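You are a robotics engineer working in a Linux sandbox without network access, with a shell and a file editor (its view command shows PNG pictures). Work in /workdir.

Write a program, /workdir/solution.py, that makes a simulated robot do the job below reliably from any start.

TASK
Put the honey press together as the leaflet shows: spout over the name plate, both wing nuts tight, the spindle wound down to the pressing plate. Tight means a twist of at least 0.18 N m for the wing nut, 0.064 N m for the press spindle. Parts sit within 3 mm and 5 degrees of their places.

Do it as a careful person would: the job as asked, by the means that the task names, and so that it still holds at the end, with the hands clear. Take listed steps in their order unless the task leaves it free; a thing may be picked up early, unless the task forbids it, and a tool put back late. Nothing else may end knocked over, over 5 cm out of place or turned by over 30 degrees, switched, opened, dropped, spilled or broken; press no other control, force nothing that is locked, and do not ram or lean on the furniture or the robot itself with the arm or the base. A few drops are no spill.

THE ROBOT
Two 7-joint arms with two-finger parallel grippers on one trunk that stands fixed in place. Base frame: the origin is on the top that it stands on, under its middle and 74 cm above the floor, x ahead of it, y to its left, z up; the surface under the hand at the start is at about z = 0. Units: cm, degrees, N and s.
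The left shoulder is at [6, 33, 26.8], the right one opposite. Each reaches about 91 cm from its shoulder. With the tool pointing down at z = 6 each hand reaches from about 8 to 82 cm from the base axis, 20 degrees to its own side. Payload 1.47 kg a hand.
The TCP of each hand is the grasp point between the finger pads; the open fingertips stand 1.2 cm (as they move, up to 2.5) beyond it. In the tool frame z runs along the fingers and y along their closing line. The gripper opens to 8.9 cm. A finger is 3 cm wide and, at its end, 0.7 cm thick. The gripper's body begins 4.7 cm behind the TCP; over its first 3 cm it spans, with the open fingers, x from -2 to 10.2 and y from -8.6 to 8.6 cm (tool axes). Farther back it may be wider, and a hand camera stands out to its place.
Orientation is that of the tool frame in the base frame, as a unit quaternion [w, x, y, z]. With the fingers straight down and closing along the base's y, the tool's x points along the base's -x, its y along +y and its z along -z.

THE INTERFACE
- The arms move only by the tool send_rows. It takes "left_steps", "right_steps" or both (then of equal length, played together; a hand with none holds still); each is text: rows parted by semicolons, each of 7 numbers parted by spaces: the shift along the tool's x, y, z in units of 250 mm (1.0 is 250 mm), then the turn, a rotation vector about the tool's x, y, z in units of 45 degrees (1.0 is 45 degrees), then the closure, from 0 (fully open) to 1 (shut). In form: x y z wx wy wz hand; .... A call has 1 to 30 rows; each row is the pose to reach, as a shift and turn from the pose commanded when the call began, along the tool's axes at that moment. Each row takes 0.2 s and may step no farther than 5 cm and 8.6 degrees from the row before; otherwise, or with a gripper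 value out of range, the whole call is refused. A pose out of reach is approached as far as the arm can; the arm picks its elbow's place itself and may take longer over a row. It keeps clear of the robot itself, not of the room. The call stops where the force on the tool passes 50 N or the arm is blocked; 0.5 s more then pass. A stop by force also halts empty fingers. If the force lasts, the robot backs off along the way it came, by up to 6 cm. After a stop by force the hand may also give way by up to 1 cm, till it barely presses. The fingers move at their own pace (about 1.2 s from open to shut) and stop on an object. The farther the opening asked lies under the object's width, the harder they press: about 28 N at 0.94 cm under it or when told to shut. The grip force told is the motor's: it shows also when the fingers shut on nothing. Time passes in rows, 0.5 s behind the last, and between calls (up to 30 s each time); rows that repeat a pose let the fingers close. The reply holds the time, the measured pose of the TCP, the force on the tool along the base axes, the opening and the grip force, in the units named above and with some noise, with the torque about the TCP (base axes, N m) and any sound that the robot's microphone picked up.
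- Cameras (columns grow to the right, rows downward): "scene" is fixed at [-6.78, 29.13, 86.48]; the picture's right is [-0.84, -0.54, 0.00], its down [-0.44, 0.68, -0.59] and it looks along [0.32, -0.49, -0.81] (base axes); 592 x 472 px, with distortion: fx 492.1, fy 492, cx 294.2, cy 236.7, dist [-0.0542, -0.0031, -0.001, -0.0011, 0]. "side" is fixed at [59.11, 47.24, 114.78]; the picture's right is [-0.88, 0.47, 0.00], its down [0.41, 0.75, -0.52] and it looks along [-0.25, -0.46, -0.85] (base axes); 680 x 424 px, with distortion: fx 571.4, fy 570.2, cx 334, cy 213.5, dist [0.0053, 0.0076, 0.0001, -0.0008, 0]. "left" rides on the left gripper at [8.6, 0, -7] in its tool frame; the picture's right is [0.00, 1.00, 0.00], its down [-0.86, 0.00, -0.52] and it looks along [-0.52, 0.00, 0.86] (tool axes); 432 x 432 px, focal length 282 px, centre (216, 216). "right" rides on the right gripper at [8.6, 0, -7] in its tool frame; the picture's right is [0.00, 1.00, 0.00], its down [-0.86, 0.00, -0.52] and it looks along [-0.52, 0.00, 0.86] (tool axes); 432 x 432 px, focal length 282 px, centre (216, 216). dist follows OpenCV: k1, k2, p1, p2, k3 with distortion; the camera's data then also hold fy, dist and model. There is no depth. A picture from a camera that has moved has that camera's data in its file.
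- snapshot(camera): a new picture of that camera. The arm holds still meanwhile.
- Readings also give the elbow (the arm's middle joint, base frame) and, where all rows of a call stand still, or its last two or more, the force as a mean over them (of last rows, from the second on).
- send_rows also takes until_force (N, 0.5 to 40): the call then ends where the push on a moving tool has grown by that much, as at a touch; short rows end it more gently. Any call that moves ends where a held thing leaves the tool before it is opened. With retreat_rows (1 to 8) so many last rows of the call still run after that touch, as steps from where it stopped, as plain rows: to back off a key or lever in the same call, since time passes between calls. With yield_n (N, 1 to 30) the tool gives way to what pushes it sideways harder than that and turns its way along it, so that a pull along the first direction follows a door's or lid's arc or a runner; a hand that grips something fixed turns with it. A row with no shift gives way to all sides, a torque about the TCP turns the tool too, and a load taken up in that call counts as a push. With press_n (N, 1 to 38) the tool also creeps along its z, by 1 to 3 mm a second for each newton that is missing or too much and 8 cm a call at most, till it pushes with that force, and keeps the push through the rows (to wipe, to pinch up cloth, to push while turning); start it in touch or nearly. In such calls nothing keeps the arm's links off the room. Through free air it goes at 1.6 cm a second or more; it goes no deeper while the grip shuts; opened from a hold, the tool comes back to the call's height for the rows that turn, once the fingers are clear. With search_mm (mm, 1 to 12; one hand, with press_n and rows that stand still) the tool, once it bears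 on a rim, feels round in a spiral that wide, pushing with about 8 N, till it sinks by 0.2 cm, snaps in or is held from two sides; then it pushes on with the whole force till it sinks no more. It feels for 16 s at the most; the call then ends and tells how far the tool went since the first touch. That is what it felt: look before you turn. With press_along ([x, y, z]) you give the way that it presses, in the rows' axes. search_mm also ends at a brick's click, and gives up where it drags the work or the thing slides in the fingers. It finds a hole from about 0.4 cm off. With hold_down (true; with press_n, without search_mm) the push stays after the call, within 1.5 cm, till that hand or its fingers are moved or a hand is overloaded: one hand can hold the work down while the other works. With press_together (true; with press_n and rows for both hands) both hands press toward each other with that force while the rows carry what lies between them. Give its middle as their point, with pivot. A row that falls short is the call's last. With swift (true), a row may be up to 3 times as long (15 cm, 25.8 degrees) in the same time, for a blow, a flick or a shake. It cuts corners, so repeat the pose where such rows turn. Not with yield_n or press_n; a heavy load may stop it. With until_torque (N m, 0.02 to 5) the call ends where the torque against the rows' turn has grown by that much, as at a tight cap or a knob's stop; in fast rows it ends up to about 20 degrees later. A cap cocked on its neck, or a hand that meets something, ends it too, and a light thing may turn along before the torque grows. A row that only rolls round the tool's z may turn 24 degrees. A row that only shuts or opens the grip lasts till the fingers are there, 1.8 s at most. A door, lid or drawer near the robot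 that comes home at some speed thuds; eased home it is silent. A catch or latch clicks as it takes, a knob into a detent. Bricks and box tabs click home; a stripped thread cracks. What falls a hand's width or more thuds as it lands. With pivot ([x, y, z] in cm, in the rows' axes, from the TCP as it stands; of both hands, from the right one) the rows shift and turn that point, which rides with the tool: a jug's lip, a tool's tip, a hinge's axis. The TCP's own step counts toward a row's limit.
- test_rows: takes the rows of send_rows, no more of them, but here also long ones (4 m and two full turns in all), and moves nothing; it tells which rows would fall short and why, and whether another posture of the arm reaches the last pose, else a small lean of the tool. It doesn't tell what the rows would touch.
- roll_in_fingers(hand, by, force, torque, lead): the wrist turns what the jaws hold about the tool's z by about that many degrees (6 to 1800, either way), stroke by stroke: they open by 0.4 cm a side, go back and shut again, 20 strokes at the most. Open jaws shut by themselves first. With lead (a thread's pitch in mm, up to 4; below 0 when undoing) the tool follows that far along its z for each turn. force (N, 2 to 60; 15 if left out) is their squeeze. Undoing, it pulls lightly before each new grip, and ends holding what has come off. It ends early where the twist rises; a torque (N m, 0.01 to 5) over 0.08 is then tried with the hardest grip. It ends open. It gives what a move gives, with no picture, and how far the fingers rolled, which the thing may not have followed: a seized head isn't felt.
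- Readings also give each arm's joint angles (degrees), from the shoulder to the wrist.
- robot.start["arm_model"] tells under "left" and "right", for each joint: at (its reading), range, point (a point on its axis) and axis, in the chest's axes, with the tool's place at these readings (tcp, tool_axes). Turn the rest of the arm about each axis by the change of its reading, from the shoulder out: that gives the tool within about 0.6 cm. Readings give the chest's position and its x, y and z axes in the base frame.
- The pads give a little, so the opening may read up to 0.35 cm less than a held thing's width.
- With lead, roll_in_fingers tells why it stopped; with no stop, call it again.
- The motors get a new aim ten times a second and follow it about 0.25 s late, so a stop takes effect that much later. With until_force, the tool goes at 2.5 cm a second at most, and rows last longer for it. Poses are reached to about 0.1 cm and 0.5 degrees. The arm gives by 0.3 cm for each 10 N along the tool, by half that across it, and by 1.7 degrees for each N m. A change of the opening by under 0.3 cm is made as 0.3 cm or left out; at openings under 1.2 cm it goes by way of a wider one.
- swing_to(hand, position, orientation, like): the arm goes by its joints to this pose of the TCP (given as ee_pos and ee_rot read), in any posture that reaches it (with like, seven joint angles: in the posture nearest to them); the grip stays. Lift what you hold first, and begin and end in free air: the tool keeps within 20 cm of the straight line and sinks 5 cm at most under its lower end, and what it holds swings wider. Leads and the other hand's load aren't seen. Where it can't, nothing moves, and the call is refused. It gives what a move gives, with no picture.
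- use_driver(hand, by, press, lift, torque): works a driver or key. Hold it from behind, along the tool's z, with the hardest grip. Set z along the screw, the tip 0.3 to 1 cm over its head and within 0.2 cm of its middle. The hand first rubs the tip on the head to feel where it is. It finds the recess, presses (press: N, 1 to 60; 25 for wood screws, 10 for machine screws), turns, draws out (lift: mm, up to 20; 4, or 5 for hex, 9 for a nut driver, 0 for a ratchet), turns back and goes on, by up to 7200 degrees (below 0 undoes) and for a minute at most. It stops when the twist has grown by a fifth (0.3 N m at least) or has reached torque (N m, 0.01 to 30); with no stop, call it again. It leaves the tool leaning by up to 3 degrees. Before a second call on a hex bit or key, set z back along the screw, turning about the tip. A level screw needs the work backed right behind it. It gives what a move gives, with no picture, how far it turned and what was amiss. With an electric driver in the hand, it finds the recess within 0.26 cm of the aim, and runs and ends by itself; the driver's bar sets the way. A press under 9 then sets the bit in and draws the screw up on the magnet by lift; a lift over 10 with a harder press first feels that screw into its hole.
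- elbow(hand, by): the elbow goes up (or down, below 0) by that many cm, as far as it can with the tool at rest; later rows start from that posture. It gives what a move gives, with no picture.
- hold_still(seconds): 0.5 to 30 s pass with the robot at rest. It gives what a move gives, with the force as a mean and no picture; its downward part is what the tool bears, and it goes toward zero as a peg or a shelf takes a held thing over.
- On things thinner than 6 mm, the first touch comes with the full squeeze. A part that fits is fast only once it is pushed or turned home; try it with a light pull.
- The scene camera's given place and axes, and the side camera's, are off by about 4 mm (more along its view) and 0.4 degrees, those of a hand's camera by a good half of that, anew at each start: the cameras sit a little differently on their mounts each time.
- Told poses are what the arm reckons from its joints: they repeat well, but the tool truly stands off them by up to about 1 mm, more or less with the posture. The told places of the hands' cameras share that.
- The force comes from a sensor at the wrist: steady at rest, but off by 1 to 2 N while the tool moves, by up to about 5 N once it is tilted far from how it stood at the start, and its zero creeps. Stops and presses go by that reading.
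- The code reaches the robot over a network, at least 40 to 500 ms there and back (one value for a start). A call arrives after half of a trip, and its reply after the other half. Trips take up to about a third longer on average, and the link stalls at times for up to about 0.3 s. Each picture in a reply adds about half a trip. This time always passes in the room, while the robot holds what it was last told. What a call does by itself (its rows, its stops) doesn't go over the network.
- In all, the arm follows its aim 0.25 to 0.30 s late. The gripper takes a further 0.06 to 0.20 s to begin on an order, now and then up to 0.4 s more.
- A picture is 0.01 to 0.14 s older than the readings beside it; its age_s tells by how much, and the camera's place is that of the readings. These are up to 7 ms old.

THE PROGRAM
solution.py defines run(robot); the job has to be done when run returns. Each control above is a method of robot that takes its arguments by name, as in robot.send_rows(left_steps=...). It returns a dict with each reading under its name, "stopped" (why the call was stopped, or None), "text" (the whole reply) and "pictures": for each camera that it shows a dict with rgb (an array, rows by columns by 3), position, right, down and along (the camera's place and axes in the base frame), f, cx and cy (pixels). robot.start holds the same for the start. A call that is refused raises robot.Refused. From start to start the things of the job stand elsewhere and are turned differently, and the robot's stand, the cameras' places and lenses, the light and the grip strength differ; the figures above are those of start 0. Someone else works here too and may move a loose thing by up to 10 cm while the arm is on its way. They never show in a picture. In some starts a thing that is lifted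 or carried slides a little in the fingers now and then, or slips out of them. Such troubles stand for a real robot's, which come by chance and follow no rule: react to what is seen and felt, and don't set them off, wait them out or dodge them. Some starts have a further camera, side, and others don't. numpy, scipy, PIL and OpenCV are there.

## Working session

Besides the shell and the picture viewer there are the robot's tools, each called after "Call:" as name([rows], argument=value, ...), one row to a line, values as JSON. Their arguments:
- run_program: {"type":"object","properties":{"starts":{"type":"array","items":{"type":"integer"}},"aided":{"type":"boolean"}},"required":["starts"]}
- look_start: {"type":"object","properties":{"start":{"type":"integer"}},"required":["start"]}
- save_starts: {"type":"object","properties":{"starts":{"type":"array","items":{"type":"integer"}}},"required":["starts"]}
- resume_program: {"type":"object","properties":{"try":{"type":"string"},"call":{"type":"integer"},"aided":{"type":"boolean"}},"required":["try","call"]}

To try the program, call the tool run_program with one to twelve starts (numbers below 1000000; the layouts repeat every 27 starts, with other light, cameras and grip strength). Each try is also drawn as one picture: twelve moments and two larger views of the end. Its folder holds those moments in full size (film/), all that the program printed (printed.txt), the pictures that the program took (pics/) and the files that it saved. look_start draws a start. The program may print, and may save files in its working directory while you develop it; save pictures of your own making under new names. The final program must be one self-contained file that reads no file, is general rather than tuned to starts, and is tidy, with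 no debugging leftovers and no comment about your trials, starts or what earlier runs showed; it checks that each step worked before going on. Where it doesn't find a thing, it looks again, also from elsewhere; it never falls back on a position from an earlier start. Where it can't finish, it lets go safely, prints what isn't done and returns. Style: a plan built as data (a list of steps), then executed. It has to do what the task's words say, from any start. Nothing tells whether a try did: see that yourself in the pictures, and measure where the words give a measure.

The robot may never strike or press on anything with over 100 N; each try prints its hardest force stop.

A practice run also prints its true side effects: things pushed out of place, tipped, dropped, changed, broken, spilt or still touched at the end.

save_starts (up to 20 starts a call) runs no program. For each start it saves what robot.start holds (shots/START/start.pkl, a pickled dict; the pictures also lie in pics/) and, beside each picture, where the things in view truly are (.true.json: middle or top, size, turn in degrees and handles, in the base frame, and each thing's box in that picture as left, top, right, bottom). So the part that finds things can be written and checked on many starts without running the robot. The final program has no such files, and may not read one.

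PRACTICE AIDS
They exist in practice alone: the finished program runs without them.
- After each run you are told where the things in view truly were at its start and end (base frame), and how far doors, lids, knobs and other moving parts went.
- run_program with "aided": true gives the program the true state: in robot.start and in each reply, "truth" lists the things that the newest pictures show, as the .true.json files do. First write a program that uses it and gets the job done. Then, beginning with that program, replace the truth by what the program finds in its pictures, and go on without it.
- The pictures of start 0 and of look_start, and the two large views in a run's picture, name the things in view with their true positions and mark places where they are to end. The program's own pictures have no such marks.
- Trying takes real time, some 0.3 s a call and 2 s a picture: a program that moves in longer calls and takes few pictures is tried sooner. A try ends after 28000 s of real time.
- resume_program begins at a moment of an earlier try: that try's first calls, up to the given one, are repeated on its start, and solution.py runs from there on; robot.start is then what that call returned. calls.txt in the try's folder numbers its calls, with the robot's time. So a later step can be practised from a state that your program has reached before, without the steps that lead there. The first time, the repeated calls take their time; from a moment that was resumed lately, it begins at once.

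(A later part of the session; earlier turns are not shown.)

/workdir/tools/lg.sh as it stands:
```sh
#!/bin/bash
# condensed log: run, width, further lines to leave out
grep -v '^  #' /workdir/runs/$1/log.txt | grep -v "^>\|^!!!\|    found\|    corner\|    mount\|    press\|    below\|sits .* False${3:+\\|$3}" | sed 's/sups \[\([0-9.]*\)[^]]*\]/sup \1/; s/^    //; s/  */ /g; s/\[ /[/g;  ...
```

```bash
cd /workdir && sed -n 290,532p src/80_job.py; cat src/90_plan.py
```

```text
            self.lower(arm, self.poses[name] @ grip.at)
        self.clasp(arm, name, grip)
        arm.held, arm.load, arm.grip = name, inverse(grip.at), grip

    def let_go(self, arm):
        self.poses[arm.held], arm.held = arm.tool @ arm.load, None
        arm.open(arm.grip.opening)
        if arm.grip.back:
            arm.move(arm.aim @ shift(z=-arm.grip.back), step=1)
        self.mover.rise(arm)

    def set_down(self, arm, goal):
        """Lowers the held part to its pose on the table, by feel, and lets it go."""
        goal = goal @ inverse(arm.load)
        if arm.feel(shift(z=1) @ goal) < 0.3:
            arm.feel(shift(z=-0.5) @ goal, 0.1, 3)
        self.let_go(arm)

    def run_errand(self, name, errand):
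        self.missed.append(errand)
        self.take(name, errand)
        if errand.stages:
            for stage in errand.stages[:-1]:
                errand.arm.move(stage @ errand.grip.at, step=2)
            self.set_down(errand.arm, errand.stages[-1])
        else:
            self.put_on(errand.arm)
        self.missed.clear()

    def clear_way(self, name):
        """Moves a small part aside now if the built-up press would leave it harder to take."""
        for _ in range(3):
            self.scout.inspect(name)
            with self.built_up(name, self.poses[name]):
                later = self.next_errand(name)
            now = (not later or later.total > AWKWARD) and self.thoroughly(self.errand_aside, name)
            if not now or later and later.total + 6 * later.grip.rough < max(0.8 * now.total, now.sequel + 4):
                return
            self.run_errand(name, now)

    # ---- putting parts on the press

    def line_up(self, arm, yaw):
        """Brings the held part just over its place, going by pictures that show them both."""
        seat = SEATS[arm.held]
        for _ in range(5):
            view = arm.picture()
            self.scout.in_hand(arm, view)
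            place = seat.place(self.scout.see_press([view], 0.12, seat.below), yaw)
            hover = shift(z=seat.entry + HOVER) @ place
            distance, angle = apart(hover, arm.tool @ arm.load)
            if distance > 2:
                self.lower(arm, shift(z=1) @ hover @ inverse(arm.load))
            arm.move(hover @ inverse(arm.load), step=0.5, exact=True)
            if distance < 0.25 and angle < 1.5:
                break
        return place

    def press(self, arm, force, unloaded):
        """The options for a call that presses straight down; unloaded is the reading in free air."""
        return {'press_n': float(np.clip(force + unloaded[2], 1, 15)), 'press_along': (-arm.tool[2, :3]).tolist()}

    def insert(self, arm, place, search):
        """Lowers the lined-up part; tells whether it went home, or for a thread, whether it holds."""
        seat, hover, unloaded = SEATS[arm.held], arm.tool, arm.reading('force')

        def height():
            return (arm.tool @ arm.load)[2, 3] - place[2, 3]

        def sink():
            arm.feel(shift(z=-0.4 - height()) @ arm.tool, 0.07 if seat.thread else 0.14, 4)

        sink()
        if search and (seat.thread or height() > 0.25):
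            arm.send([np.zeros(6)] * 2, search_mm=4, **self.press(arm, 6, unloaded))
            sink()
        if seat.thread:
            arm.orbit((arm.tool @ arm.load)[:3, 3], FIRST_TURN, 0, 5, **self.press(arm, 5, unloaded))
            arm.rest()
            home = height() < 0.3 and arm.feel(shift(z=0.8) @ arm.tool, 0.07, 4) > 0.35
        else:
            home = height() < 0.25
        if not home:
            arm.feel(shift(z=hover[2, 3] - arm.tool[2, 3]) @ arm.tool, 0.2, 8)
            arm.move(hover)
        return home

    def put_on(self, arm):
        name = arm.held
        self.mover.rise(arm)
        self.scout.in_hand(arm, arm.picture())
        yaw = self.mover.go(arm, self.ways_on(name, arm.load), (arm.opening, arm.grip.opening)).choice
        self.scout.offered[name] = SEATS[name].place(self.poses, yaw)
        if not any(self.insert(arm, self.line_up(arm, yaw), search) for search in (False, True, True)):
            raise Setback(f'the {kind_of(name)} does not go into its place')
        self.let_go(arm)
        self.scout.offered[name] = self.poses[name]

    def sits(self, name):
        """Looks at a part from two sides, and tells whether it sits in its place."""
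        seat = SEATS[name]
        self.scout.mounted.discard(name)
        views = self.scout.inspect(name)
        if apart(self.poses['frame'] @ seat.at, self.poses[name])[0] > 4:
            self.scout.offered.pop(name, None)
            return False
        self.scout.offered[name] = self.poses[name]
        frame = self.scout.see_press(views, 0.3)['frame']
        self.scout.move_press(frame)
        T = inverse(frame) @ self.poses[name]
        if seat.holds(T):
            level = standing(*seat.at[:2, 3], T[2, 3], heading(T)) if seat.thread else levelled(T, seat.at[2, 3])
            self.poses[name] = self.poses['frame'] @ level
            self.scout.mounted.add(name)
            del self.scout.offered[name]
        return seat.holds(T)

    def mount(self, name):
        """Brings a part to its place, or starts it on its thread; by way of the table if need be."""
        for tries in itertools.count():
            if self.sits(name):
                return
            errand = tries < 5 and self.thoroughly(self.next_errand, name)
            if not errand:
                raise Setback(f'there is no way to get the {kind_of(name)} to its place')
            self.run_errand(name, errand)

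    # ---- threads

    def reach_round(self, name):
        """Brings a hand over a threaded part and finds its axis from both ends of a stroke.

        Gives the arm and the part's heading at which a stroke ends.
        """
        thread, T = SEATS[name].thread, self.poses[name]
        grip, (x, y, z) = thread.grip, T[:3, 3]
        routes = [Route([standing(x, y, height, yaw - turned) @ grip.at
                         for height, turned in ((z, 0), (z, 95), (thread.end, 190))], 0, yaw - 185) for yaw in ANY]
        arm = self.mover.arms[0]
        arm.open(grip.opening)
        route = self.mover.go(arm, routes, (grip.opening, grip.width), [name])
        self.lower(arm, shift(z=2.5) @ route.corners[2])
        views = [arm.picture()]
        arm.roll(180)
        views.append(arm.picture())
        T = self.scout.refit(name, views, (0.2, 0.2, 0.1, 0.3, 0.3, 10))
        ahead = 185 - (route.choice + 185 - heading(T)) % thread.period
        self.poses[name] = standing(*T[:3, 3], route.choice + ahead)
        arm.roll(5 - ahead)
        arm.move(shift(z=2) @ self.poses[name] @ grip.at, exact=True)
        self.lower(arm, self.poses[name] @ grip.at)
        return arm, route.choice

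    def screw_down(self, name):
        """Turns a started part stroke by stroke, and in small steps where its twist has begun to rise."""
        thread, (arm, last) = SEATS[name].thread, self.reach_round(name)
        grip, small_steps = thread.grip, 2

        def ahead():
            return wrap(heading(self.poses[name]) - last - 90) + 90

        def screw(angle, **options):
            before, T = heading(arm.tool), self.poses[name]
            reply = arm.orbit(T[:3, 3], angle, thread.pitch, **options)
            turned = wrap(before - heading(arm.tool) - 90) + 90
            self.poses[name] = self.scout.offered[name] = shift(z=-thread.pitch * turned / 360) @ T @ turn('z', -turned)
            return reply

        while self.poses[name][2, 3] > thread.end - 0.35:
            arm.move(self.poses[name] @ grip.at, exact=True)
            arm.rest()
            free = arm.reading('ft_torque')[2]
            self.clasp(arm, name, grip)
            for _ in range(70):
                if ahead() <= 3:
                    break
                if small_steps:
                    screw(3)
                    arm.rest()
                    twist = arm.reading('ft_torque')[2] - free
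                    if twist >= thread.twist:
                        arm.open(grip.opening)
                        return self.mover.rise(arm)
                    small_steps -= twist < SNUG
                elif screw(ahead(), until_torque=SNUG)['stopped']:
                    small_steps = 8
            arm.open(grip.opening)
            arm.roll(-180)
            self.poses[name] = self.poses[name] @ turn('z', 180)
        raise Setback(f'the {kind_of(name)} does not get tight')

    def wind(self, name):
        """Winds a started part down until it is tight, and looks whether it is all the way down."""
        if name not in self.scout.mounted:
            self.mount(name)
        self.scout.mounted.discard(name)
        self.scout.offered[name] = self.poses[name]
        self.screw_down(name)
        if not self.sits(name) or self.poses[name][2, 3] > SEATS[name].thread.end + 0.25:
            raise Setback(f'the {kind_of(name)} is not wound down')

    def review(self):
        """Looks whether all parts are still in their places."""
        _, views = self.scout.close_views('plate', 32)
        frame = self.scout.see_press(views, 0.3)['frame']
        for name, seat in SEATS.items():
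            fit = fit_pose(views, SHAPES[kind_of(name)], self.poses[name], (0.1, 0.1, 0.1, 0.3, 0.3, 2), (8, 4, 2),
                           self.scout.hiders(views, [name]))
            if fit.count > FEW and (fit.support < FIRM or not seat.holds(inverse(frame) @ fit.pose, 1.6)):
                raise Setback(f'the {kind_of(name)} has left its place')

    # ---- setbacks

    def put_back(self, arm):
        """Sets the held part down where it came from, or on a free spot, or else straight below."""
        name, T = arm.held, self.poses[arm.held]
        back = [(T, -3 if name == 'spindle' and lean(T) < 25 else 5)] if T[2, 3] < 1.5 else []
        routes = [Route([goal @ inverse(arm.load)], cost, goal) for goal, cost in back + self.free_spots(name, [T])]
        self.scout.offered.pop(name, None)
        try:
            goal = self.mover.go(arm, routes, (arm.opening, arm.grip.opening)).choice
        except NoRoom:
            T = arm.tool @ arm.load
            goal = shift(z=-min(solid.corners[:, 2].min() for solid in shape_of(name, T))) @ T
        self.set_down(arm, goal)

    def clear_hands(self):
        """Puts down what is held, opens the fingers and lifts the hands."""
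        for arm in self.mover.arms:
            arm.rest(1.5)
            if arm.opening < 0.15:
                arm.held = None
            if arm.held:
                self.put_back(arm)
            if arm.reading('grasp_force') > 5:
                arm.open(np.clip(arm.opening + 1, 2.6, WIDEST))
            self.mover.rise(arm)

    def recover(self):
        self.clear_hands()
        if 'frame' in self.poses:
            self.scout.survey()
        self.upset = False


# ---------------------------------------------------------------------------- the plan

@dataclass
class Step:
    title: str
    action: object
    parts: tuple = ()
    attempts: int = 10
    needed: bool = True


PLAN = [
    Step('find the press and its parts', Job.prepare),
    Step('see that the first wing nut stays within reach', Job.clear_way, ('nut 1',), 4, False),
    Step('see that the second wing nut stays within reach', Job.clear_way, ('nut 2',), 4, False),
    Step('see that the spindle stays within reach', Job.clear_way, ('spindle',), 4, False),
    Step('set the drip pan in the frame, spout over the name plate', Job.mount, ('pan',)),
    Step('stand the basket in the pan', Job.mount, ('basket',)),
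    Step('lay the pressing plate in the basket', Job.mount, ('plate',)),
    Step('put the cross bar on the posts', Job.mount, ('bar',)),
    Step('start the first wing nut', Job.mount, ('nut 1',)),
    Step('tighten the first wing nut', Job.wind, ('nut 1',)),
    Step('start the second wing nut', Job.mount, ('nut 2',)),
    Step('tighten the second wing nut', Job.wind, ('nut 2',)),
    Step('start the spindle in the bar', Job.mount, ('spindle',)),
    Step('wind the spindle down to the plate', Job.wind, ('spindle',)),
    Step('look the press over', Job.review),
]


def carry_out(job, step):
    """Tries a step until it has worked; tells whether the work can go on."""
    for _ in range(step.attempts):
        try:
            if job.upset:
                job.recover()
            step.action(job, *step.parts)
            return True
        except (Setback, ValueError, LookupError) as setback:
            job.upset = True
            print(f'{step.title}: {setback}')
    return not step.needed


def run(robot):
    job = Job(robot)
    left = list(itertools.dropwhile(lambda step: carry_out(job, step), PLAN))
    with contextlib.suppress(Setback):
        job.clear_hands()
    print('Not done: ' + '; '.join(step.title for step in left) if left else 'The honey press is assembled.')
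```

```bash
cd /workdir && cat src/60_hands.py; for s in 7 10 13; do echo "== $s"; tools/lg.sh runs/032_start$s 170 | tail -60; done
```

```text
# ---------------------------------------------------------------------------- grips

@dataclass(eq=False)
class Grip:
    at: np.ndarray          # the tool's pose in the part's frame
    width: float            # of the part between the pads
    opening: float          # of the jaws on the way in and out
    cost: float = 0.0
    beside: float = 0.0     # how far along its x the hand comes down before it slides to the grip
    back: float = 0.0       # how far it draws back along its z before it rises from the part
    rough: bool = False     # whether the part may turn in the jaws as they close

    def holds(self, opening):
        return opening > 0.2 if self.rough else abs(opening - self.width) < min(0.6, 0.1 + self.width / 5)

    def entry(self, T):
        return T @ self.at @ shift(self.beside)


def pinch(point, azimuth, tilt, depth, width):
    """The tool pose whose jaws close level along the azimuth and reach depth below the point.

    The tool leans by tilt about the closing line; above 0, its camera is on the upper side.
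    """
    c, s = math.cos(math.radians(tilt)), abs(math.sin(math.radians(tilt)))
    from_tip = max((depth - 1.5 * s) / c, min(depth / (c + s), 0.6))
    aside = math.copysign(1.5 - (depth - from_tip * c) / s, tilt) if s > 1e-6 else 0.0
    return shift(*point) @ turn('z', azimuth - 90) @ DOWN @ turn('y', tilt) \
        @ shift(aside, 0, from_tip - fingertip(width))


TILTS = (0, 15, -15, 30)
OVERTURNED = 140    # a part that leans by more has to be laid on its side first


def wall_grips(radius, rim, depth, width, azimuths):
    return [Grip(pinch(apply(turn('z', a), np.array([radius, 0, rim - 0.5])), a + flip, tilt, depth - 0.5, width),
                 width, 2.6, abs(tilt) / 12) for a in azimuths for flip in (0, 180) for tilt in TILTS]


def upright_grips(kind):
    """The ways to hold a part that stands as it will in the press."""
    if kind == 'pan':
        return wall_grips(5.6, 3.0, 1.6, 0.4, [a for a in range(-150, 181, 15) if abs(a) > 25])
    if kind == 'basket':
        return [Grip(pinch((0, 0, z), a, tilt, 1.0, 8.6), 8.6, WIDEST, abs(tilt) / 12 + z - 5.8, beside)
                for a in range(0, 360, 20) for tilt in TILTS for z in (5.8, 7.0) for beside in (3.2, -3.2)]
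    if kind == 'plate':
        return [Grip(pinch((0, 0, 3.8), a, tilt, 1.0, 2.2), 2.2, 4.2, abs(tilt) / 12)
                for a in range(0, 360, 20) for tilt in TILTS]
    if kind == 'bar':
        return [Grip(pinch((x, 0, 0.9), a, tilt, 0.65, 3.0), 3.0, 5.0, abs(tilt) / 6 + 2 * abs(x))
                for a in (90, -90) for x in (0, -3, 3) for tilt in TILTS]
    if kind == 'nut':
        return [Grip(pinch((0, 0, 0.9), a, tilt, 0.75, 1.8), 1.8, 3.2, abs(tilt) / 12) for a in (90, -90) for tilt in TILTS] \
            + [Grip(pinch((0, 0, 1.9), a, tilt, 1.5, 4.0), 4.0, 5.2, 4 + abs(tilt) / 12) for a in (0, 180) for tilt in TILTS]
    return [Grip(pinch((0, 0, 8.4), a, tilt, 1.0 + abs(tilt) / 50, 4.8), 4.8, 6.6, abs(tilt) / 12)
            for a in range(30, 390, 60) for tilt in TILTS]


def righting_grips(kind, T):
    """The grips in which a part that has fallen over, and lies at the pose T, can be turned back."""
    back, along = inverse(T), heading(T @ turn('y', -90))
    if lean(T) > OVERTURNED:
        return rough_grips(kind, T)
    if kind in ('basket', 'plate'):
        z, width = (6.5, 8.6) if kind == 'basket' else (0.35, 7.9)
        return [Grip(back @ pinch(apply(T, np.array([0, 0, z])), along + side, tilt, 1.0, width), width, WIDEST, abs(tilt - 40) / 20)
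                for side in (90, -90) for tilt in (50, 35, 20, 0, -15, -30)]
    if kind == 'spindle':
        return [Grip(back @ pinch(apply(T, np.array([0, 0, 8.35])), along + 90, tilt, depth, 4.7), 4.7, 6.4,
                     abs(tilt - 40) / 20 + 2 - depth) for tilt in (50, 40, 30, 15, 0) for depth in (2.0, 1.4)]
    if kind == 'nut' and abs(T[2, 0]) < 0.45:
        # The jaws take it from wing tip to wing tip, and follow its roll as far as the table lets them.
        middle, bank = apply(T, np.array([0, 0, 1.8])), 0.6 * math.atan(T[2, 0] / T[2, 1])
        deepest = middle[2] + 0.1 - 2.7 * abs(math.sin(bank))
        return [Grip(turn('z', math.degrees(bank)) @ back @ pinch(middle, along + side, tilt, depth, 4.0), 4.0, 5.2,
                     cost + abs(tilt) / 30 / depth + 4 * (min(deepest, 1.0) - depth))
                for side, tilt, cost in ((-90, 0, 0), (-90, -10, 0), (-90, -20, 0), (-90, -30, 0), (90, 35, 0), (90, 50, 0), (90, 0, 6))
                for depth in {min(deepest, 1.0), min(deepest, 0.65)} if abs(tilt) < 15 or depth > 0.62]
    if kind == 'bar' and abs(T[2, 1]) > 0.9:
        return [Grip(back @ pinch(apply(T, np.array([0, 0, 1.2])) + [0, 0, 0.6], along + side, tilt, 0.6, 2.4), 2.4, 3.4,
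                     abs(tilt) / 12, back=3) for side in (0, 180) for tilt in (0, 15, -15)]
    return []


def rough_grips(kind, T):
    """Grips on a part however it lies; best are those where the pads meet it at places that face each other."""
    solids, grips = SHAPES[kind], []
    middle = shift(*bulk(kind)[:, :3].mean(0))
    along = heading(T @ turn('y', -90)) if lean(T) > 25 else heading(T)
    for azimuth, tilt in itertools.product(range(0, 360, 15), (0, 15, -15, -30, 35, 50)):
        tool = middle @ pose(axes=(inverse(T) @ turn('z', along + azimuth) @ DOWN @ turn('y', tilt))[:3, :3])
        eye = (tool @ shift(z=-500))[:3, 3]
        x, y, z = apply(inverse(tool), np.concatenate([solid.edges(eye, 0.1)[0] for solid in solids])).T
        for aside, tips in itertools.product(np.arange(-3, 3.1, 0.5), z.min() + np.arange(0.6, 3.5, 0.3)):
            between, well_on = (np.abs(x - aside) < 1.6) & (z < tips + 0.1), (np.abs(x - aside) < 1.2) & (z < tips - 0.3)
            if not well_on.any():
                continue
            low, high = y[between].min(), y[between].max()
            a, b = (np.c_[x, z][well_on & touches] for touches in (y < low + 0.06, y > high - 0.06))
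            if len(a) and len(b) and high - low < 8.3:
                skew = np.linalg.norm(np.maximum(0, np.maximum(a.min(0) - b.max(0), b.min(0) - a.max(0)))) / (high - low)
                both = np.r_[a, b]
                cost = 8 * skew + np.linalg.norm(both.mean(0)) / 2 + 0.3 / (0.2 + np.ptp(both, axis=0).max()) \
                    + np.hypot(aside - both[:, 0].mean(), tips - 0.8 - both[:, 1].mean()) / 2 + abs(tilt) / 60
                ends = tool @ shift(aside, (low + high) / 2, tips)
                if skew < 0.6 and (T @ ends)[2, 3] > 0.1 + 1.5 * abs((T @ ends)[2, 0]):
                    grips.append(Grip(ends @ shift(z=-fingertip(high - low)), high - low,
                                      min(WIDEST, math.ceil(2 * (high - low + 0.8)) / 2), cost, rough=True))
    return grips


def toppling(kind, T):
    """Attitudes in which a part that lay at T is let go, so that it comes to stand, or else to lie on its side; best first."""
    if lean(T) > OVERTURNED:
        return [turn('x', angle) @ turn('z', roll) for angle in (105, -105, 120, -120) for roll in (0, 90)[:1 + (kind != 'bar')]]
    angles = {'bar': (35, 42, 49), 'plate': (40, 47, 54)}.get(kind, (10, 20, 30))
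    return [turn('x', math.copysign(angle, T[2, 1])) for angle in angles]


def shifts(kind, T):
    """Ways to bring a part elsewhere on the table, as grips and the attitudes to leave it in; best first."""
    level = nudge(np.r_[0, 0, 0, unit(np.cross(T[:3, 2], (0, 0, 1))) * (lean(T) - 86)]) @ T if 97 < lean(T) < 120 else T
    if lean(T) > 25:
        if kind != 'spindle':
            yield righting_grips(kind, T), toppling(kind, T)
        yield righting_grips(kind, T), [level]
    elif kind == 'basket':
        yield wall_grips(4.03, 8.0, 2.1, 0.5, range(0, 360, 20)), [shift()]
    elif kind != 'spindle':
        yield upright_grips(kind), [shift()]
    yield rough_grips(kind, T), [level]


def resting(kind, T):
    """The poses in which a part may come to rest when it is let go at T."""
    if lean(T) < 55 and kind != 'spindle':
        return [levelled(T, 0)]
    if kind == 'nut' and abs(T[2, 0]) < 0.2:
        return [T @ turn('z', roll) for roll in (18, -18)]
    return [T]


def bulk(kind):
    """Spheres that enclose a part, for its clearance while it is carried."""
    def ring(radius, z, size):
        return [(radius * math.cos(a), radius * math.sin(a), z, size) for a in np.radians(np.arange(0, 360, 30))]

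    return np.array({
        'pan': ring(4.6, 1.5, 1.7) + [(0, 0, 1.5, 1.6), (7.9, 0, 1.0, 1.0)],
        'basket': ring(3.0, 1.5, 1.7) + ring(3.0, 4, 1.7) + ring(3.0, 6.5, 1.7),
        'plate': ring(3.0, 0.6, 1.1) + [(0, 0, 1.2, 1.3)],
        'bar': [(x, 0, 1.0, 1.7) for x in np.linspace(-8.5, 8.5, 11)],
        'nut': [(0, 0, 0.8, 1.1), (1.3, 0, 1.4, 1.0), (-1.3, 0, 1.4, 1.0)],
        'spindle': ring(1.6, 8.4, 1.1) + [(0, 0, z, 0.7) for z in np.linspace(0.6, 7, 7)]}[kind])
== 7
== 10
== 13grep: /workdir/runs/runs/032_start7/log.txt: No such file or directory
grep: /workdir/runs/runs/032_start10/log.txt: No such file or directory
grep: /workdir/runs/runs/032_start13/log.txt: No such file or directory
```

```bash
cd /workdir && cat dev/trace.py dev/aid.py tools/dv.py tools/show.py tools/build.sh tools/lg.sh tools/state.py
```

```text
# ---- development wrapper
import traceback
_run = run
def _truth(spy):
    return true_world(spy.last.get('truth') or []) if spy.last.get('truth') else {}
def _fmt(T):
    return '%s h%.1f l%.1f' % (T[:3, 3], heading(T), lean(T)) + (' r%.0f' % np.degrees(np.arcsin(T[2, 0])) if lean(T) > 45 else '')
def _err(spy, name, T):
    L = _truth(spy).get(kind_of(name))
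    if not L: return ''
    P = min(L, key=lambda P: apart(P, T)[0])
    return 'err%s dh%.1f' % (T[:3, 3] - P[:3, 3], wrap(heading(T) - heading(P), 180))
def _trace(cls, name, after=None):
    f = getattr(cls, name)
    def g(self, *a, **k):
        SPY.depth += 1; t0 = time.process_time()
        if after is None: log('%s> %s %s' % ('>' * SPY.depth, name, [x for x in a if isinstance(x, (str, int, float))])); SPY.tag = name
        try:
            r = f(self, *a, **k)
            if after: after(self, r, *a)
            return r
        except Setback as e:
            log('%s! %s: %s' % ('!' * SPY.depth, name, e)); raise
        finally:
            SPY.depth -= 1
    setattr(cls, name, g)
_fit_pose = fit_pose
def fit_pose(*a, **k):
    SPY.fit = _fit_pose(*a, **k); SPY.fits = SPY.fits[-300:] + [SPY.fit]; return SPY.fit
def _sup(): return 'sup %.2f n%d d%s' % (SPY.fit.support, SPY.fit.count, SPY.fit.values)
for n in ('prepare', 'clear_way', 'mount', 'take', 'set_down', 'run_errand', 'put_on', 'line_up', 'insert', 'sits', 'reach_round', 'wind', 'recover', 'clear_hands', 'let_go', 'review'):
    _trace(Job, n)
for n in ('survey', 'calibrate', 'name_plate', 'inspect'):
    _trace(Scout, n)
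_Fit = Fit
def _best(T):
    f = min((f for f in SPY.fits), key=lambda f: sum(apart(f.pose, T)))
    return 'sup %.2f n%d' % (f.support, f.count)
def _see(s, r, views, lw, singly=None):
    f = SPY.fits[-2 if singly else -1]
    log('    press', _fmt(r['frame']), 'sup %.2f n%d d%s' % (f.support, f.count, f.values), _err(SPY, 'frame', r['frame']))
    if singly: log('    below', singly, _fmt(r[singly]), _sup(), _err(SPY, singly, r[singly]))
_trace(Scout, 'refit', lambda s, r, name, *a: log('    refit', name, _fmt(r), _sup(), _err(SPY, name, r)))
_trace(Scout, 'see_press', _see)
_trace(Scout, 'in_hand', lambda s, r, arm, *a: log('    in hand', arm.held, _fmt(arm.tool @ arm.load), 'sups', np.array([f.support for f in SPY.fits[-11:]]), 'n%d' % SPY.fit.count, 'd', difference(arm.grip.at @ arm.load, np.eye(4)), _err(SPY, arm.held, arm.tool @ arm.load)))
_trace(Scout, 'inspect', lambda s, r, name: log('    inspected', name, _fmt(s.poses[name]), _best(s.poses[name]), _err(SPY, name, s.poses[name])))
_trace(Scout, 'calibrate', lambda s, r, arm: log('    mount', arm.mount))
_trace(Scout, 'survey', lambda s, r: [log('    found', n, _fmt(T), _best(T)) for n, T in s.poses.items()] + [log('    corner', s.bench.corner, 'clutter', [(c.at[:2, 3], round(c.radius, 1)) for c in s.bench.clutter])])
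def _errand(s, r, name, grips, *a):
    log('    errand', name, len(grips), 'spot' if a else 'seat', *((r.arm.side, 'tilt %.0f w%.1f' % (180 - lean(s.poses[name] @ r.grip.at), r.grip.width), 'q', r.routes[0].posture.round(),
        *(('lift %.0f to' % (r.stages[0][2, 3] - s.poses[name][2, 3]), _fmt(r.stages[-1])) if r.stages else ())) if r else ('none',)))
_trace(Job, 'errand_to_seat', _errand); _trace(Job, 'errand_to_spot', _errand)
_trace(Job, 'sits', lambda s, r, name: log('    sits', name, r))
_picture = Arm.picture
def picture(self):
    SPY.extra = {'poses': dict(SPY.job.poses), 'mount': self.mount, 'held': self.held, 'load': self.load, 'corner': SPY.job.bench.corner, 'mounted': set(SPY.job.scout.mounted),
                 'tubes': [(c.at[:2, 3], c.radius, c.span[1]) for c in SPY.job.bench.clutter if c.radius], 'grip': self.grip and vars(self.grip)}
    return _picture(self)
Arm.picture = picture
_init = Job.__init__
def init(self, robot):
    _init(self, robot); SPY.job = self
Job.__init__ = init
def run(robot):
    global SPY
    SPY = Spy(robot); SPY.depth = 0; SPY.fits = []
    try: _run(SPY)
    except Exception:
        log(traceback.format_exc()); print(traceback.format_exc()[-600:])
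    print('calls', SPY.n, 'cpu %.0f' % time.process_time())

# ---- development helpers
import pickle, time, re
np.set_printoptions(precision=2, suppress=True, linewidth=170)
import builtins
def log(*a):
    with open('log.txt', 'a') as f: builtins.print(*a, file=f)
class Spy:
    """Logs calls and stores pictures with readings."""
    def __init__(s, robot):
        s._r = robot; s.start = robot.start; s.Refused = robot.Refused; s.n = 0; s.last = dict(robot.start); s.tag = ''; s.quiet = False; s.extra = {}
    def __getattr__(s, fn):
        def f(**kw):
            try: r = getattr(s._r, fn)(**kw); s.n += 1
            except s.Refused as e:
                log('REFUSED after #%d' % s.n, fn, str(e)[:90], {k: np.round(v, 1) if isinstance(v, list) else str(v)[:60] for k, v in kw.items()}, s.last.get(kw.get('hand', 'right') + '_joint angles')); raise
            s.last.update({k: v for k, v in r.items() if k != 'pictures'})
            if fn == 'snapshot':
                pickle.dump({'pic': r['pictures'][kw['camera']], 'tag': s.tag, 'cam': kw['camera'], 'extra': s.extra, 'reply': {k: v for k, v in s.last.items() if k not in ('pictures', 'arm_model')}}, open('s%04d_%s.pkl' % (s.n, s.tag), 'wb'))
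                return r
            side = kw.get('hand') or ('left' if 'left_steps' in kw else 'right')
            odd = [l for l in r['text'].split('\n') if l and not re.match(r'(time|left_|right_|chest|stops so far|hardest press|(left|right) joints allow)', l)]
            opts = {k: v for k, v in kw.items() if 'steps' not in k and k not in ('position', 'orientation', 'like', 'hand')}
            if 'time' in r and (not s.quiet or odd or r['stopped']):
                log('  #%d t%.0f %s %s %s p%s F%s T%s w%.2f g%.0f' % (s.n, r['time'], fn, side[0], opts or '', r[side + '_ee_pos'], r[side + '_force'], r[side + '_ft_torque'], r[side + '_gripper_width'], r[side + '_grasp_force']),
                      ('dq %.1f' % np.abs(np.array(kw['like']) - r[side + '_joint angles']).max()) if 'like' in kw else '', ('STOP ' + str(r['stopped'])[:75]) if r['stopped'] else '', ' | '.join(l for l in odd if l != r['stopped']), ('q%s' % r[side + '_joint angles']) if odd or fn == 'swing_to' else '')
            return r
        return f
NAMES = {'drip pan': 'pan', 'comb basket': 'basket', 'pressing plate': 'plate', 'cross bar': 'bar', 'wing nut': 'nut', 'press spindle': 'spindle', 'spindle rest': 'rest', 'honey press frame': 'frame', 'honey press leaflet': 'leaflet'}
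def true_pose(t):
    k = NAMES[t['name']]; c = t['centre']; yaw = t['yaw']
    if k == 'frame': return standing(c[0], c[1], 0, yaw + 90)
    if k == 'leaflet': return standing(c[0], c[1], 0, yaw + 90)
    if k == 'pan': return standing(c[0], c[1], c[2] - 1.5, yaw - 90) @ shift(-1.5)
    return standing(*c, yaw) @ turn('x', t['tilt']) @ shift(z=-t['size'][2] / 2)
def true_world(things):
    W = {}
    for t in things:
        if t['name'] in NAMES: W.setdefault(NAMES[t['name']], []).append(true_pose(t))
    return W
import glob,json,sys,os
os.chdir('/workdir'); sys.path.insert(0,'/workdir/tools')
exec(''.join(open(f).read() for f in sorted(glob.glob('/workdir/src/*.py')))+open('/workdir/dev/aid.py').read())
from pk import load,bgr
from mont import mont
class FakeArm:
    def __init__(s,side): s.side=side; s.mount=np.zeros(6); s.opening=8.88
def views(run,pat='s*'):
    arms={n:FakeArm(n) for n in('left','right')}; V=[]
    for d in load(run,pat):
        if d['cam'] in arms:
            a=arms[d['cam']]; a.opening=d['reply'].get(d['cam']+'_gripper_width',8.88)
            v=View(d['pic'],a); v.tag=d['tag']; v.d=d; v.n=int(os.path.basename(d['file'])[1:].split('_')[0]); V.append(v)
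    return V
def overlay(v,items,size=600,pad=12,crop=True):
    px=[v.outline(s,inverse(v.camera)@T,step=3)[1] for s,T in items]
    A=np.concatenate(px) if px else []
    if crop and len(A): c=(A.min(0)+A.max(0))/2; h=(A.max(0)-A.min(0)).max()/2+pad
    else: c=v.middle; h=216
    k=size/(2*h); M=np.array([[k,0,size/2-k*c[0]],[0,k,size/2-k*c[1]]])
    im=cv2.warpAffine(np.uint8(v.rgb[...,::-1]),M,(size,size),flags=cv2.INTER_CUBIC)
    for j,P in enumerate(px):
        for p in P@M[:,:2].T+M[:,2]: cv2.circle(im,(int(p[0]*16),int(p[1]*16)),14,[(255,0,0),(255,0,255),(0,255,0)][j%3],-1,cv2.LINE_AA,4)
    return im
def truth(st):
    th={}
    for f in glob.glob(f'shots/{st}/pics/*.true.json'):
        for t in json.load(open(f))['things']: th[(t['name'],tuple(t['centre']))]=t
    return list(th.values())
RUNS=sorted(os.path.basename(r) for r in glob.glob('runs/01[23]_*'))
exec(open('/workdir/tools/dv.py').read())
def show(run,ns,out='tmp/m.png',size=432,cols=3,over=True):
    ims=[]
    for n in ns:
        v=views(run,'s%04d*'%n)[0]; e=v.d['extra']; v.arm.mount=e['mount']; items=[]
        if over:
            if e['held']: items.append((SHAPES[kind_of(e['held'])],v.tool@e['load']))
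            items+=[(SHAPES[kind_of(k)],T) for k,T in e['poses'].items() if k!=e['held'] and k!='leaflet']
        im=overlay(v,items,size,crop=False); cv2.putText(im,str(n),(5,20),0,.6,(255,255,255),2); ims.append(im)
    while len(ims)%cols: ims.append(0*ims[0])
    cv2.imwrite(out,np.vstack([np.hstack(ims[i:i+cols]) for i in range(0,len(ims),cols)]))
if __name__=='__main__':
    show(sys.argv[1],[int(a) for a in sys.argv[2:] if a!='-'],over='-' not in sys.argv)
#!/bin/bash
cd /workdir; cat src/*.py "$@" > solution.py; python3 -c "import ast;ast.parse(open('solution.py').read())" && wc -l solution.py
#!/bin/bash
# condensed log: run, width, further lines to leave out
grep -v '^  #' /workdir/runs/$1/log.txt | grep -v "^>\|^!!!\|    found\|    corner\|    mount\|    press\|    below\|sits .* False${3:+\\|$3}" | sed 's/sups \[\([0-9.]*\)[^]]*\]/sup \1/; s/^    //; s/  */ /g; s/\[ /[/g; s/ \]/]/g' | cut -c1-${2:-150}
# rebuilds a Job from a snapshot of a run, on the kinematic fake robot
import sys; _argv=sys.argv; sys.argv=sys.argv[:1]
exec(open('/workdir/tools/fake.py').read().replace("if __name__=='__main__':","if False:"))
sys.argv=_argv
def state(run,n):
    f=[f for f in sorted(glob.glob(f'/workdir/runs/{run}/s*.pkl')) if int(os.path.basename(f)[1:5])<=n][-1]
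    d=pickle.load(open(f,'rb')); e=d['extra']; st=int(run.split('start')[1])%27
    r=Fake(st); r.r.update({k:v for k,v in d['reply'].items() if k.startswith(('left_','right_'))}); r.start.update(r.r); job=r.job=Job(r); r.true,_=layout(st); r.step=''; r.out=[]; r.width=d['reply'][d['cam']+'_gripper_width']
    job.poses.update(e['poses']); job.bench.corner=e['corner']; job.scout.mounted=set(e['mounted']); job.bench.clutter=[tube(r_,(0,h),at=shift(*c)) for c,r_,h in e['tubes']] if 'tubes' in e else r.true.clutter; job.scout.calibrated=set(job.mover.arms)
    arm=job.mover.arms[d['cam']=='left']; arm.held,arm.load=e['held'],e['load']
    if arm.held: arm.grip=Grip(**e['grip']) if e.get('grip') else Grip(inverse(arm.load),arm.opening,arm.opening+1.5)
    return job,arm
```

```bash
cd /workdir && for s in 7 10 13; do echo "== $s"; tools/lg.sh 032_start$s 150 | tail -50; done
```

```text
== 7
inspected basket [16.64 -22.79 0.03] h0.0 l0.1 sup 0.61 n282 err[0.04 0.01 0.03] dh-65.0
errand basket 24 spot right tilt 45 w8.6 q [37. -42. 25. 142. -12. 113. 139.] lift 2 to [13.44 -13.8 4.15] h90.0 l75.0 r0
TOSS basket True
refit basket [16.67 -22.82 0.03] h0.0 l0.0 sup 0.59 n104 d[0.03 -0.03 -0. -0.06 0.01 0.] err[0.07 -0.02 0.03] dh-65.0
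refit basket [16.66 -22.8 0.01] h0.0 l0.0 sup 0.68 n152 d[-0.01 0.02 -0.02 -0.01 -0.02 0.] err[0.06 -0. 0.01] dh-65.0
!! inspect: the basket is not in sight
inspected plate [37.29 -41.35 0.03] h0.0 l0.1 sup 0.60 n222 err[-0.01 -0.05 0.03] dh-35.0
errand plate 12 spot right tilt 40 w2.2 q [-56. -57. 56. 146. 6. 63. -105.] lift 2 to [44.62 -34.58 3.95] h-60.0 l92.0 r0
TOSS plate True
!! run_errand: the plate is no longer where it was
inspected plate [37.29 -41.34 -0.] h0.0 l0.0 sup 0.60 n222 err[-0.01 -0.04 -0.] dh-35.0
errand plate 12 spot right tilt 45 w2.2 q [-43. -44. 49. 147. -14. 64. 94.] lift 2 to [20.74 -38.34 3.95] h90.0 l92.0 r0
TOSS plate True
refit plate [37.34 -41.34 -0.01] h0.0 l0.0 sup 0.66 n49 d[0.06 0. -0. 0.01 -0. 0.] err[0.04 -0.04 -0.01] dh-35.0
refit plate [37.29 -41.34 -0.01] h0.0 l0.0 sup 0.67 n59 d[-0.05 -0. -0. -0.02 -0.02 0.] err[-0.01 -0.04 -0.01] dh-35.0
inspected plate [19.44 -13.9 1.19] h0.8 l13.2 sup 0.36 n202 err[-2.15 23.76 -2.39] dh-76.2
inspected spindle [40.42 -10.19 0.47] h112.0 l68.5 r36 sup 0.43 n122 err[-1.94 3.21 0.12] dh-35.0
inspected spindle [40.45 -10.14 0.4] h111.8 l68.1 r36 sup 0.43 n123 err[-1.91 3.27 0.04] dh-35.2
errand spindle 1086 spot none
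TOSS spindle False
inspected spindle [40.47 -10.11 0.34] h113.0 l68.5 r40 sup 0.48 n173 err[-1.89 3.29 -0.01] dh-34.0
inspected bar [35.87 11.42 0.03] h99.8 l0.1 sup 0.65 n428 err[-0.03 0.02 0.03] dh-0.2
inspected bar [35.88 11.41 0.02] h99.8 l0.1 sup 0.68 n426 err[-0.02 0.01 0.02] dh-0.2
errand bar 666 spot right tilt 0 w2.7 q [43. 12. 15. 98. -3. 70. 19.] lift 2 to [37.3 11.66 1.32] h99.8 l62.0 r0
TOSS bar True
refit bar [35.84 11.41 0.01] h99.9 l0.1 sup 0.57 n179 d[0. 0.04 -0. 0.02 -0.02 0.07] err[-0.06 0.01 0.01] dh-0.1
refit bar [35.86 11.39 0.01] h99.8 l0.2 sup 0.63 n307 d[-0.02 -0.02 0. -0.06 -0.01 -0.04] err[-0.04 -0.01 0.01] dh-0.2
inspected bar [36.5 11.48 1.51] h-80.5 l89.9 r-0 sup 0.60 n321 err[0.02 -0.03 0.01] dh-0.5
inspected bar [36.5 11.5 1.51] h-80.5 l89.8 r0 sup 0.67 n333 err[0.02 -0. 0.01] dh-0.5
errand bar 411 spot right tilt 0 w1.6 q [65. 7. -11. 104. 2. 69. -47.] lift 2 to [36.44 11.49 2.75] h-80.5 l145.0 r0
TOSS bar True
refit bar [36.52 11.51 1.51] h-80.4 l89.8 r0 sup 0.72 n110 d[0. 0. -0.02 -0.01 0.01 -0.01] err[0.04 -0. 0.01] dh-0.4
refit bar [36.48 11.51 1.54] h-80.5 l89.9 r0 sup 0.68 n181 d[-0.01 0.03 0.03 0.09 -0.03 -0.05] err[0. 0.01 0.04] dh-0.5
inspected bar [38.71 11.88 1.52] h-79.3 l90.0 r-0 sup 0.61 n409 err[-0.07 0.05 0.02] dh-0.3
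== 10
inspected basket [20.08 -47.58 0.04] h0.0 l0.1 sup 0.66 n327 err[-0.02 0.02 0.04] dh6.0
errand basket 24 spot right tilt 15 w8.6 q [-105. -63. 30. 143. 27. 111. 3.] lift 2 to [16.89 -47.57 4.15] h-90.0 l75.0 r0
TOSS basket True
refit basket [20.08 -47.59 0.03] h0.0 l0.1 sup 0.69 n98 d[0. -0.01 -0. -0.02 -0. 0.] err[-0.02 0.01 0.03] dh6.0
refit basket [20.11 -47.59 0.05] h0.0 l0.2 sup 0.68 n286 d[0.02 -0.01 0.01 -0.11 -0.02 0.] err[0.01 0.01 0.05] dh6.0
!! inspect: the basket is not in sight
inspected plate [36.47 -42.97 0.03] h0.0 l0.1 sup 0.62 n224 err[-0.03 -0.07 0.03] dh27.0
errand plate 12 spot right tilt 40 w2.2 q [-41. -44. 42. 148. -13. 63. -91.] lift 20 to [16.79 -42.21 3.99] h-60.0 l98.0 r0
TOSS plate True
!! run_errand: the plate is no longer where it was
inspected plate [36.45 -42.94 0.04] h0.0 l0.0 sup 0.64 n224 err[-0.05 -0.04 0.04] dh27.0
errand plate 12 spot right tilt 55 w2.2 q [46. -26. -23. 145. -56. 95. 132.] lift 2 to [35.13 -45.18 3.99] h60.0 l98.0 r0
TOSS plate True
refit plate [36.48 -43. 0.03] h0.0 l0.0 sup 0.61 n66 d[0.02 -0.06 -0. 0. -0.03 0.] err[-0.02 -0.1 0.03] dh27.0
refit plate [36.49 -42.96 0.03] h0.0 l0.2 sup 0.66 n93 d[0.02 0.04 0. -0.16 -0.02 0.] err[-0.01 -0.06 0.03] dh27.0
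!! inspect: the plate is no longer where it was
inspected spindle [41.03 -23.13 0.76] h-3.6 l0.5 sup 0.47 n97 err[-0.07 -0.03 -0.04] dh-89.6
inspected spindle [41.06 -23.06 0.75] h-3.2 l1.0 sup 0.47 n97 err[-0.04 0.04 -0.05] dh-89.2
errand spindle 6831 spot right tilt 1 w4.8 q [30. -23. -13. 127. -4. 75. 83.] lift 6 to [53.47 3.63 0.35] h86.8 l60.0 r0
TOSS spindle True
refit spindle [41.06 -23.1 0.75] h-3.5 l1.0 sup 0.53 n37 d[0.01 -0.04 0. 0.02 0.01 -0.29] err[-0.04 -0. -0.05] dh-89.5
refit spindle [41.1 -23.07 0.79] h-3.5 l1.0 sup 0.36 n69 d[0.04 0.04 0.05 -0.03 0.09 -0.02] err[0. 0.03 -0.01] dh-89.5
inspected spindle [54.03 3.88 0.34] h-75.7 l73.7 r24 sup 0.50 n217 err[8.55 2.15 -0.17] dh-7.7
inspected spindle [54.02 3.88 0.44] h-76.7 l74.1 r22 sup 0.48 n228 err[8.53 2.15 -0.07] dh-8.7
errand spindle 1079 spot right tilt 15 w1.1 q [24. 33. 19. 70. -2. 91. 34.] lift 2 to [51.74 2.67 9.41] h-136.7 l162.0 r8
TOSS spindle True
refit spindle [54.01 3.93 0.38] h-76.4 l74.7 r22 sup 0.43 n104 d[-0.07 -0.03 -0.01 0.84 0.41 -0.16] err[8.53 2.2 -0.13] dh-8.4
refit spindle [53.9 3.89 0.39] h-77.0 l74.8 r22 sup 0.44 n146 d[0.02 -0.03 0.1 -0.14 -0.53 -0.25] err[8.42 2.16 -0.12] dh-9.0
inspected spindle [49.05 3.91 9.16] h51.3 l179.9 r0 sup 0.49 n341 err[-0.05 0.01 -0.04] dh31.3
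inspected bar [35.74 -3.67 0.04] h79.6 l0.1 sup 0.63 n452 err[-0.06 -0.07 0.04] dh-0.4
inspected bar [35.76 -3.67 0.06] h79.6 l0.1 sup 0.63 n452 err[-0.04 -0.07 0.06] dh-0.4
errand bar 666 spot right tilt 15 w2.7 q [43. -4. -3. 116. 11. 78. 46.] lift 2 to [36.86 1.39 1.32] h49.6 l62.0 r0
TOSS bar True
refit bar [35.76 -3.66 0.04] h79.5 l0.2 sup 0.65 n185 d[0.01 0. -0.02 -0.18 0.01 -0.11] err[-0.04 -0.06 0.04] dh-0.5
refit bar [35.72 -3.61 0.03] h79.6 l0.1 sup 0.66 n334 d[0.05 0.05 -0.01 0.11 0.04 0.09] err[-0.08 -0.01 0.03] dh-0.4
inspected bar [36.88 1.4 0.02] h50.3 l0.1 sup 0.67 n420 err[-0.02 -0. 0.02] dh0.3
inspected bar [36.87 1.39 0.05] h50.3 l0.1 sup 0.67 n428 err[-0.03 -0.01 0.05] dh0.3
errand bar 668 spot none
TOSS bar False
inspected bar [36.89 1.41 0.03] h50.4 l0.1 sup 0.67 n437 err[-0.01 0.01 0.03] dh0.4
== 13
inspected basket [15.85 -50.1 0.03] h0.0 l0.0 sup 0.59 n297 err[-0.05 0. 0.03] dh-59.0
errand basket 24 spot right tilt 15 w8.6 q [-19. -60. -28. 145. -11. 100. -123.] lift 2 to [12.78 -53.1 3.99] h-90.0 l68.0 r0
TOSS basket True
refit basket [15.84 -50.13 0.02] h0.0 l0.1 sup 0.56 n123 d[-0.01 -0.03 -0.01 -0.04 -0. 0.] err[-0.06 -0.03 0.02] dh-59.0
refit basket [15.88 -50.12 0.02] h0.0 l0.1 sup 0.65 n213 d[0.05 0.01 0. 0.09 -0.01 0.] err[-0.02 -0.02 0.02] dh-59.0
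inspected basket [16.99 -53.29 0.04] h0.0 l0.1 sup 0.64 n324 err[-0.01 0.01 0.04] dh24.0
inspected plate [31.63 -48.23 0.03] h-0.0 l0.0 sup 0.59 n222 err[0.03 -0.03 0.03] dh-61.0
errand plate 12 spot right tilt 30 w2.2 q [91. 90. -128. 151. 44. 80. -156.] lift 2 to [54.16 -54.23 3.99] h-90.0 l98.0 r0
TOSS plate True
refit plate [31.55 -48.27 0.04] h-0.0 l0.1 sup 0.49 n39 d[-0.08 -0.04 0. -0.06 -0.08 0.] err[-0.05 -0.07 0.04] dh-61.0
refit plate [31.62 -48.35 0.02] h-0.0 l0.3 sup 0.61 n153 d[0.06 -0.08 -0.02 -0.21 0.07 -0.] err[0.02 -0.15 0.02] dh-61.0
!! inspect: the plate is no longer where it was
inspected spindle [42.05 -28.17 0.7] h-1.3 l0.6 sup 0.45 n97 err[-0.05 -0.07 -0.1] dh89.7
inspected spindle [41.96 -28.17 0.77] h-2.3 l1.3 sup 0.46 n97 err[-0.14 -0.07 -0.03] dh88.7
errand spindle 6789 spot right tilt 15 w4.8 q [13. -16. -12. 121. 10. 83. 62.] lift 6 to [27.05 -47.7 0.35] h-62.3 l60.0 r0
TOSS spindle True
refit spindle [41.97 -28.17 0.77] h-1.6 l1.3 sup 0.50 n37 d[0.01 -0. 0. 0.02 0.01 0.73] err[-0.13 -0.07 -0.03] dh89.4
refit spindle [41.98 -28.06 0.77] h0.0 l1.2 sup 0.36 n77 d[0.01 0.1 0. 0.01 -0.1 1.57] err[-0.12 0.04 -0.03] dh-89.0
inspected spindle [26.6 -47.78 0.08] h132.5 l72.0 r10 sup 0.39 n202 err[-6.19 -6.24 -0.43] dh-8.5
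inspected spindle [26.52 -47.88 0.53] h130.4 l74.7 r4 sup 0.38 n212 err[-6.28 -6.34 0.02] dh-10.6
errand spindle 967 spot right tilt 30 w5.1 q [13. -60. -48. 153. -12. 67. 110.] lift 2 to [30.44 -45.07 9.26] h130.4 l155.0 r4
TOSS spindle True
refit spindle [26.39 -47.81 0.54] h129.2 l74.8 r5 sup 0.37 n60 d[0.14 0.02 -0.05 -0.03 -1.3 0.08] err[-6.41 -6.27 0.03] dh-11.8
refit spindle [26.51 -47.84 0.53] h129.8 l74.7 r5 sup 0.33 n242 d[-0.09 -0.02 0.07 -0.04 0.59 0.27] err[-6.29 -6.29 0.02] dh-11.2
inspected spindle [33.29 -41.24 9.14] h10.3 l179.9 r0 sup 0.42 n336 err[0.09 -0.04 -0.06] dh-89.7
inspected bar [42.64 -8.3 0.04] h99.3 l0.2 sup 0.62 n430 err[-0.06 0. 0.04] dh0.3
inspected bar [42.65 -8.29 0.07] h99.3 l0.2 sup 0.61 n426 err[-0.05 0.01 0.07] dh0.3
errand bar 670 spot right tilt 0 w2.7 q [46. -6. -11. 120. -1. 66. -4.] lift 2 to [47.01 6.2 1.32] h69.3 l62.0 r0
TOSS bar True
refit bar [42.69 -8.28 0.06] h99.4 l0.2 sup 0.54 n179 d[0. -0.04 -0.01 0.02 -0.02 0.08] err[-0.01 0.02 0.06] dh0.4
!! run_errand: the bar is no longer where it was
inspected bar [41.39 -2.37 0.04] h99.1 l0.1 sup 0.61 n440 err[-0.01 0.03 0.04] dh0.1
inspected bar [41.39 -2.38 0.03] h99.1 l0.1 sup 0.60 n443 err[-0.01 0.02 0.03] dh0.1
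errand bar 666 spot right tilt 0 w2.7 q [39. -1. 2. 114. 0. 67. 32.] lift 2 to [45.74 6.1 1.32] h69.1 l62.0 r0
TOSS bar True
refit bar [41.38 -2.35 0.02] h99.1 l0.1 sup 0.55 n179 d[0.03 0.01 -0.01 0.03 -0. -0.] err[-0.02 0.05 0.02] dh0.1
refit bar [41.35 -2.36 0.05] h99.1 l0.1 sup 0.65 n320 d[-0. 0.03 0.03 -0.06 -0.01 0.05] err[-0.05 0.04 0.05] dh0.1
inspected bar [46.18 6.01 0.05] h69.7 l0.2 sup 0.62 n422 err[-0.02 0.01 0.05] dh-0.3
inspected bar [46.19 6. 0.05] h69.7 l0.1 sup 0.61 n419 err[-0.01 -0. 0.05] dh-0.3
errand bar 666 spot none
TOSS bar False
inspected bar [46.18 6.03 0.02] h69.7 l0.3 sup 0.58 n442 err[-0.02 0.03 0.02] dh-0.3
```

```bash
cd /workdir && grep -n "^>\|^!" runs/032_start10/log.txt | head -60; ls runs/032_start10 | head -80
```

```text
3:>>> survey []
33:>>>>> calibrate []
62:>> name_plate []
67:>>> inspect ['basket']
81:>> run_errand ['basket']
82:>>> take ['basket']
99:>>> set_down []
102:>>>> let_go []
105:>>> survey []
142:>>> inspect ['basket']
143:!!! inspect: the basket is not in sight
144:!! inspect: the basket is not in sight
145:>> recover []
146:>>> clear_hands []
149:>>>> survey []
186:>>> inspect ['plate']
201:>> run_errand ['plate']
202:>>> take ['plate']
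207:!!!! refit: the plate is no longer where it was
208:!!! take: the plate is no longer where it was
209:!! run_errand: the plate is no longer where it was
210:>> recover []
211:>>> clear_hands []
214:>>>> survey []
252:>>> inspect ['plate']
266:>> run_errand ['plate']
267:>>> take ['plate']
283:>>> set_down []
286:>>>> let_go []
289:>>> survey []
327:>>> inspect ['plate']
338:!!! inspect: the plate is no longer where it was
339:!! inspect: the plate is no longer where it was
340:>> recover []
341:>>> clear_hands []
345:>>>> survey []
381:>>> inspect ['spindle']
392:>>> inspect ['spindle']
407:>> run_errand ['spindle']
408:>>> take ['spindle']
424:>>> set_down []
427:>>>> let_go []
430:>>> inspect ['spindle']
441:>>> inspect ['spindle']
456:>> run_errand ['spindle']
457:>>> take ['spindle']
473:>>> set_down []
476:>>>> let_go []
479:>>> survey []
518:>>> inspect ['spindle']
529:>>> inspect ['bar']
541:>>> inspect ['bar']
556:>> run_errand ['bar']
557:>>> take ['bar']
573:>>> set_down []
576:>>>> let_go []
579:>>> inspect ['bar']
590:>>> inspect ['bar']
604:>>> survey []
643:>>> inspect ['bar']
calls.txt
film
film.png
log.txt
pics
printed.txt
s0011_survey.pkl
s0017_survey.pkl
s0022_survey.pkl
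s0027_survey.pkl
s0032_survey.pkl
s0037_survey.pkl
s0042_calibrate.pkl
s0047_calibrate.pkl
s0052_calibrate.pkl
s0057_calibrate.pkl
s0062_name_plate.pkl
s0067_inspect.pkl
s0073_inspect.pkl
s0079_take.pkl
s0082_take.pkl
s0100_survey.pkl
s0106_survey.pkl
s0111_survey.pkl
s0116_survey.pkl
s0121_survey.pkl
s0126_survey.pkl
s0135_survey.pkl
s0140_survey.pkl
s0145_survey.pkl
s0150_survey.pkl
s0155_survey.pkl
s0160_survey.pkl
s0165_inspect.pkl
s0172_inspect.pkl
s0178_take.pkl
s0187_survey.pkl
s0193_survey.pkl
s0198_survey.pkl
s0203_survey.pkl
s0208_survey.pkl
s0213_survey.pkl
s0218_inspect.pkl
s0224_inspect.pkl
s0230_take.pkl
s0233_take.pkl
s0252_survey.pkl
s0257_survey.pkl
s0262_survey.pkl
s0267_survey.pkl
s0272_survey.pkl
s0277_survey.pkl
s0282_inspect.pkl
s0289_inspect.pkl
s0298_survey.pkl
s0303_survey.pkl
s0308_survey.pkl
s0313_survey.pkl
s0318_survey.pkl
s0323_survey.pkl
s0328_inspect.pkl
s0334_inspect.pkl
s0340_inspect.pkl
s0346_inspect.pkl
s0352_take.pkl
s0355_take.pkl
s0371_inspect.pkl
s0377_inspect.pkl
s0383_inspect.pkl
s0389_inspect.pkl
s0395_take.pkl
s0398_take.pkl
s0417_survey.pkl
s0422_survey.pkl
s0427_survey.pkl
s0432_survey.pkl
s0437_survey.pkl
s0442_survey.pkl
s0447_inspect.pkl
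s0453_inspect.pkl
```

```bash
cd /workdir && python3 tools/show.py 032_start10 100 106 111 116 121 126 178 252 257 267 282 289
```

```text
(no output)
```

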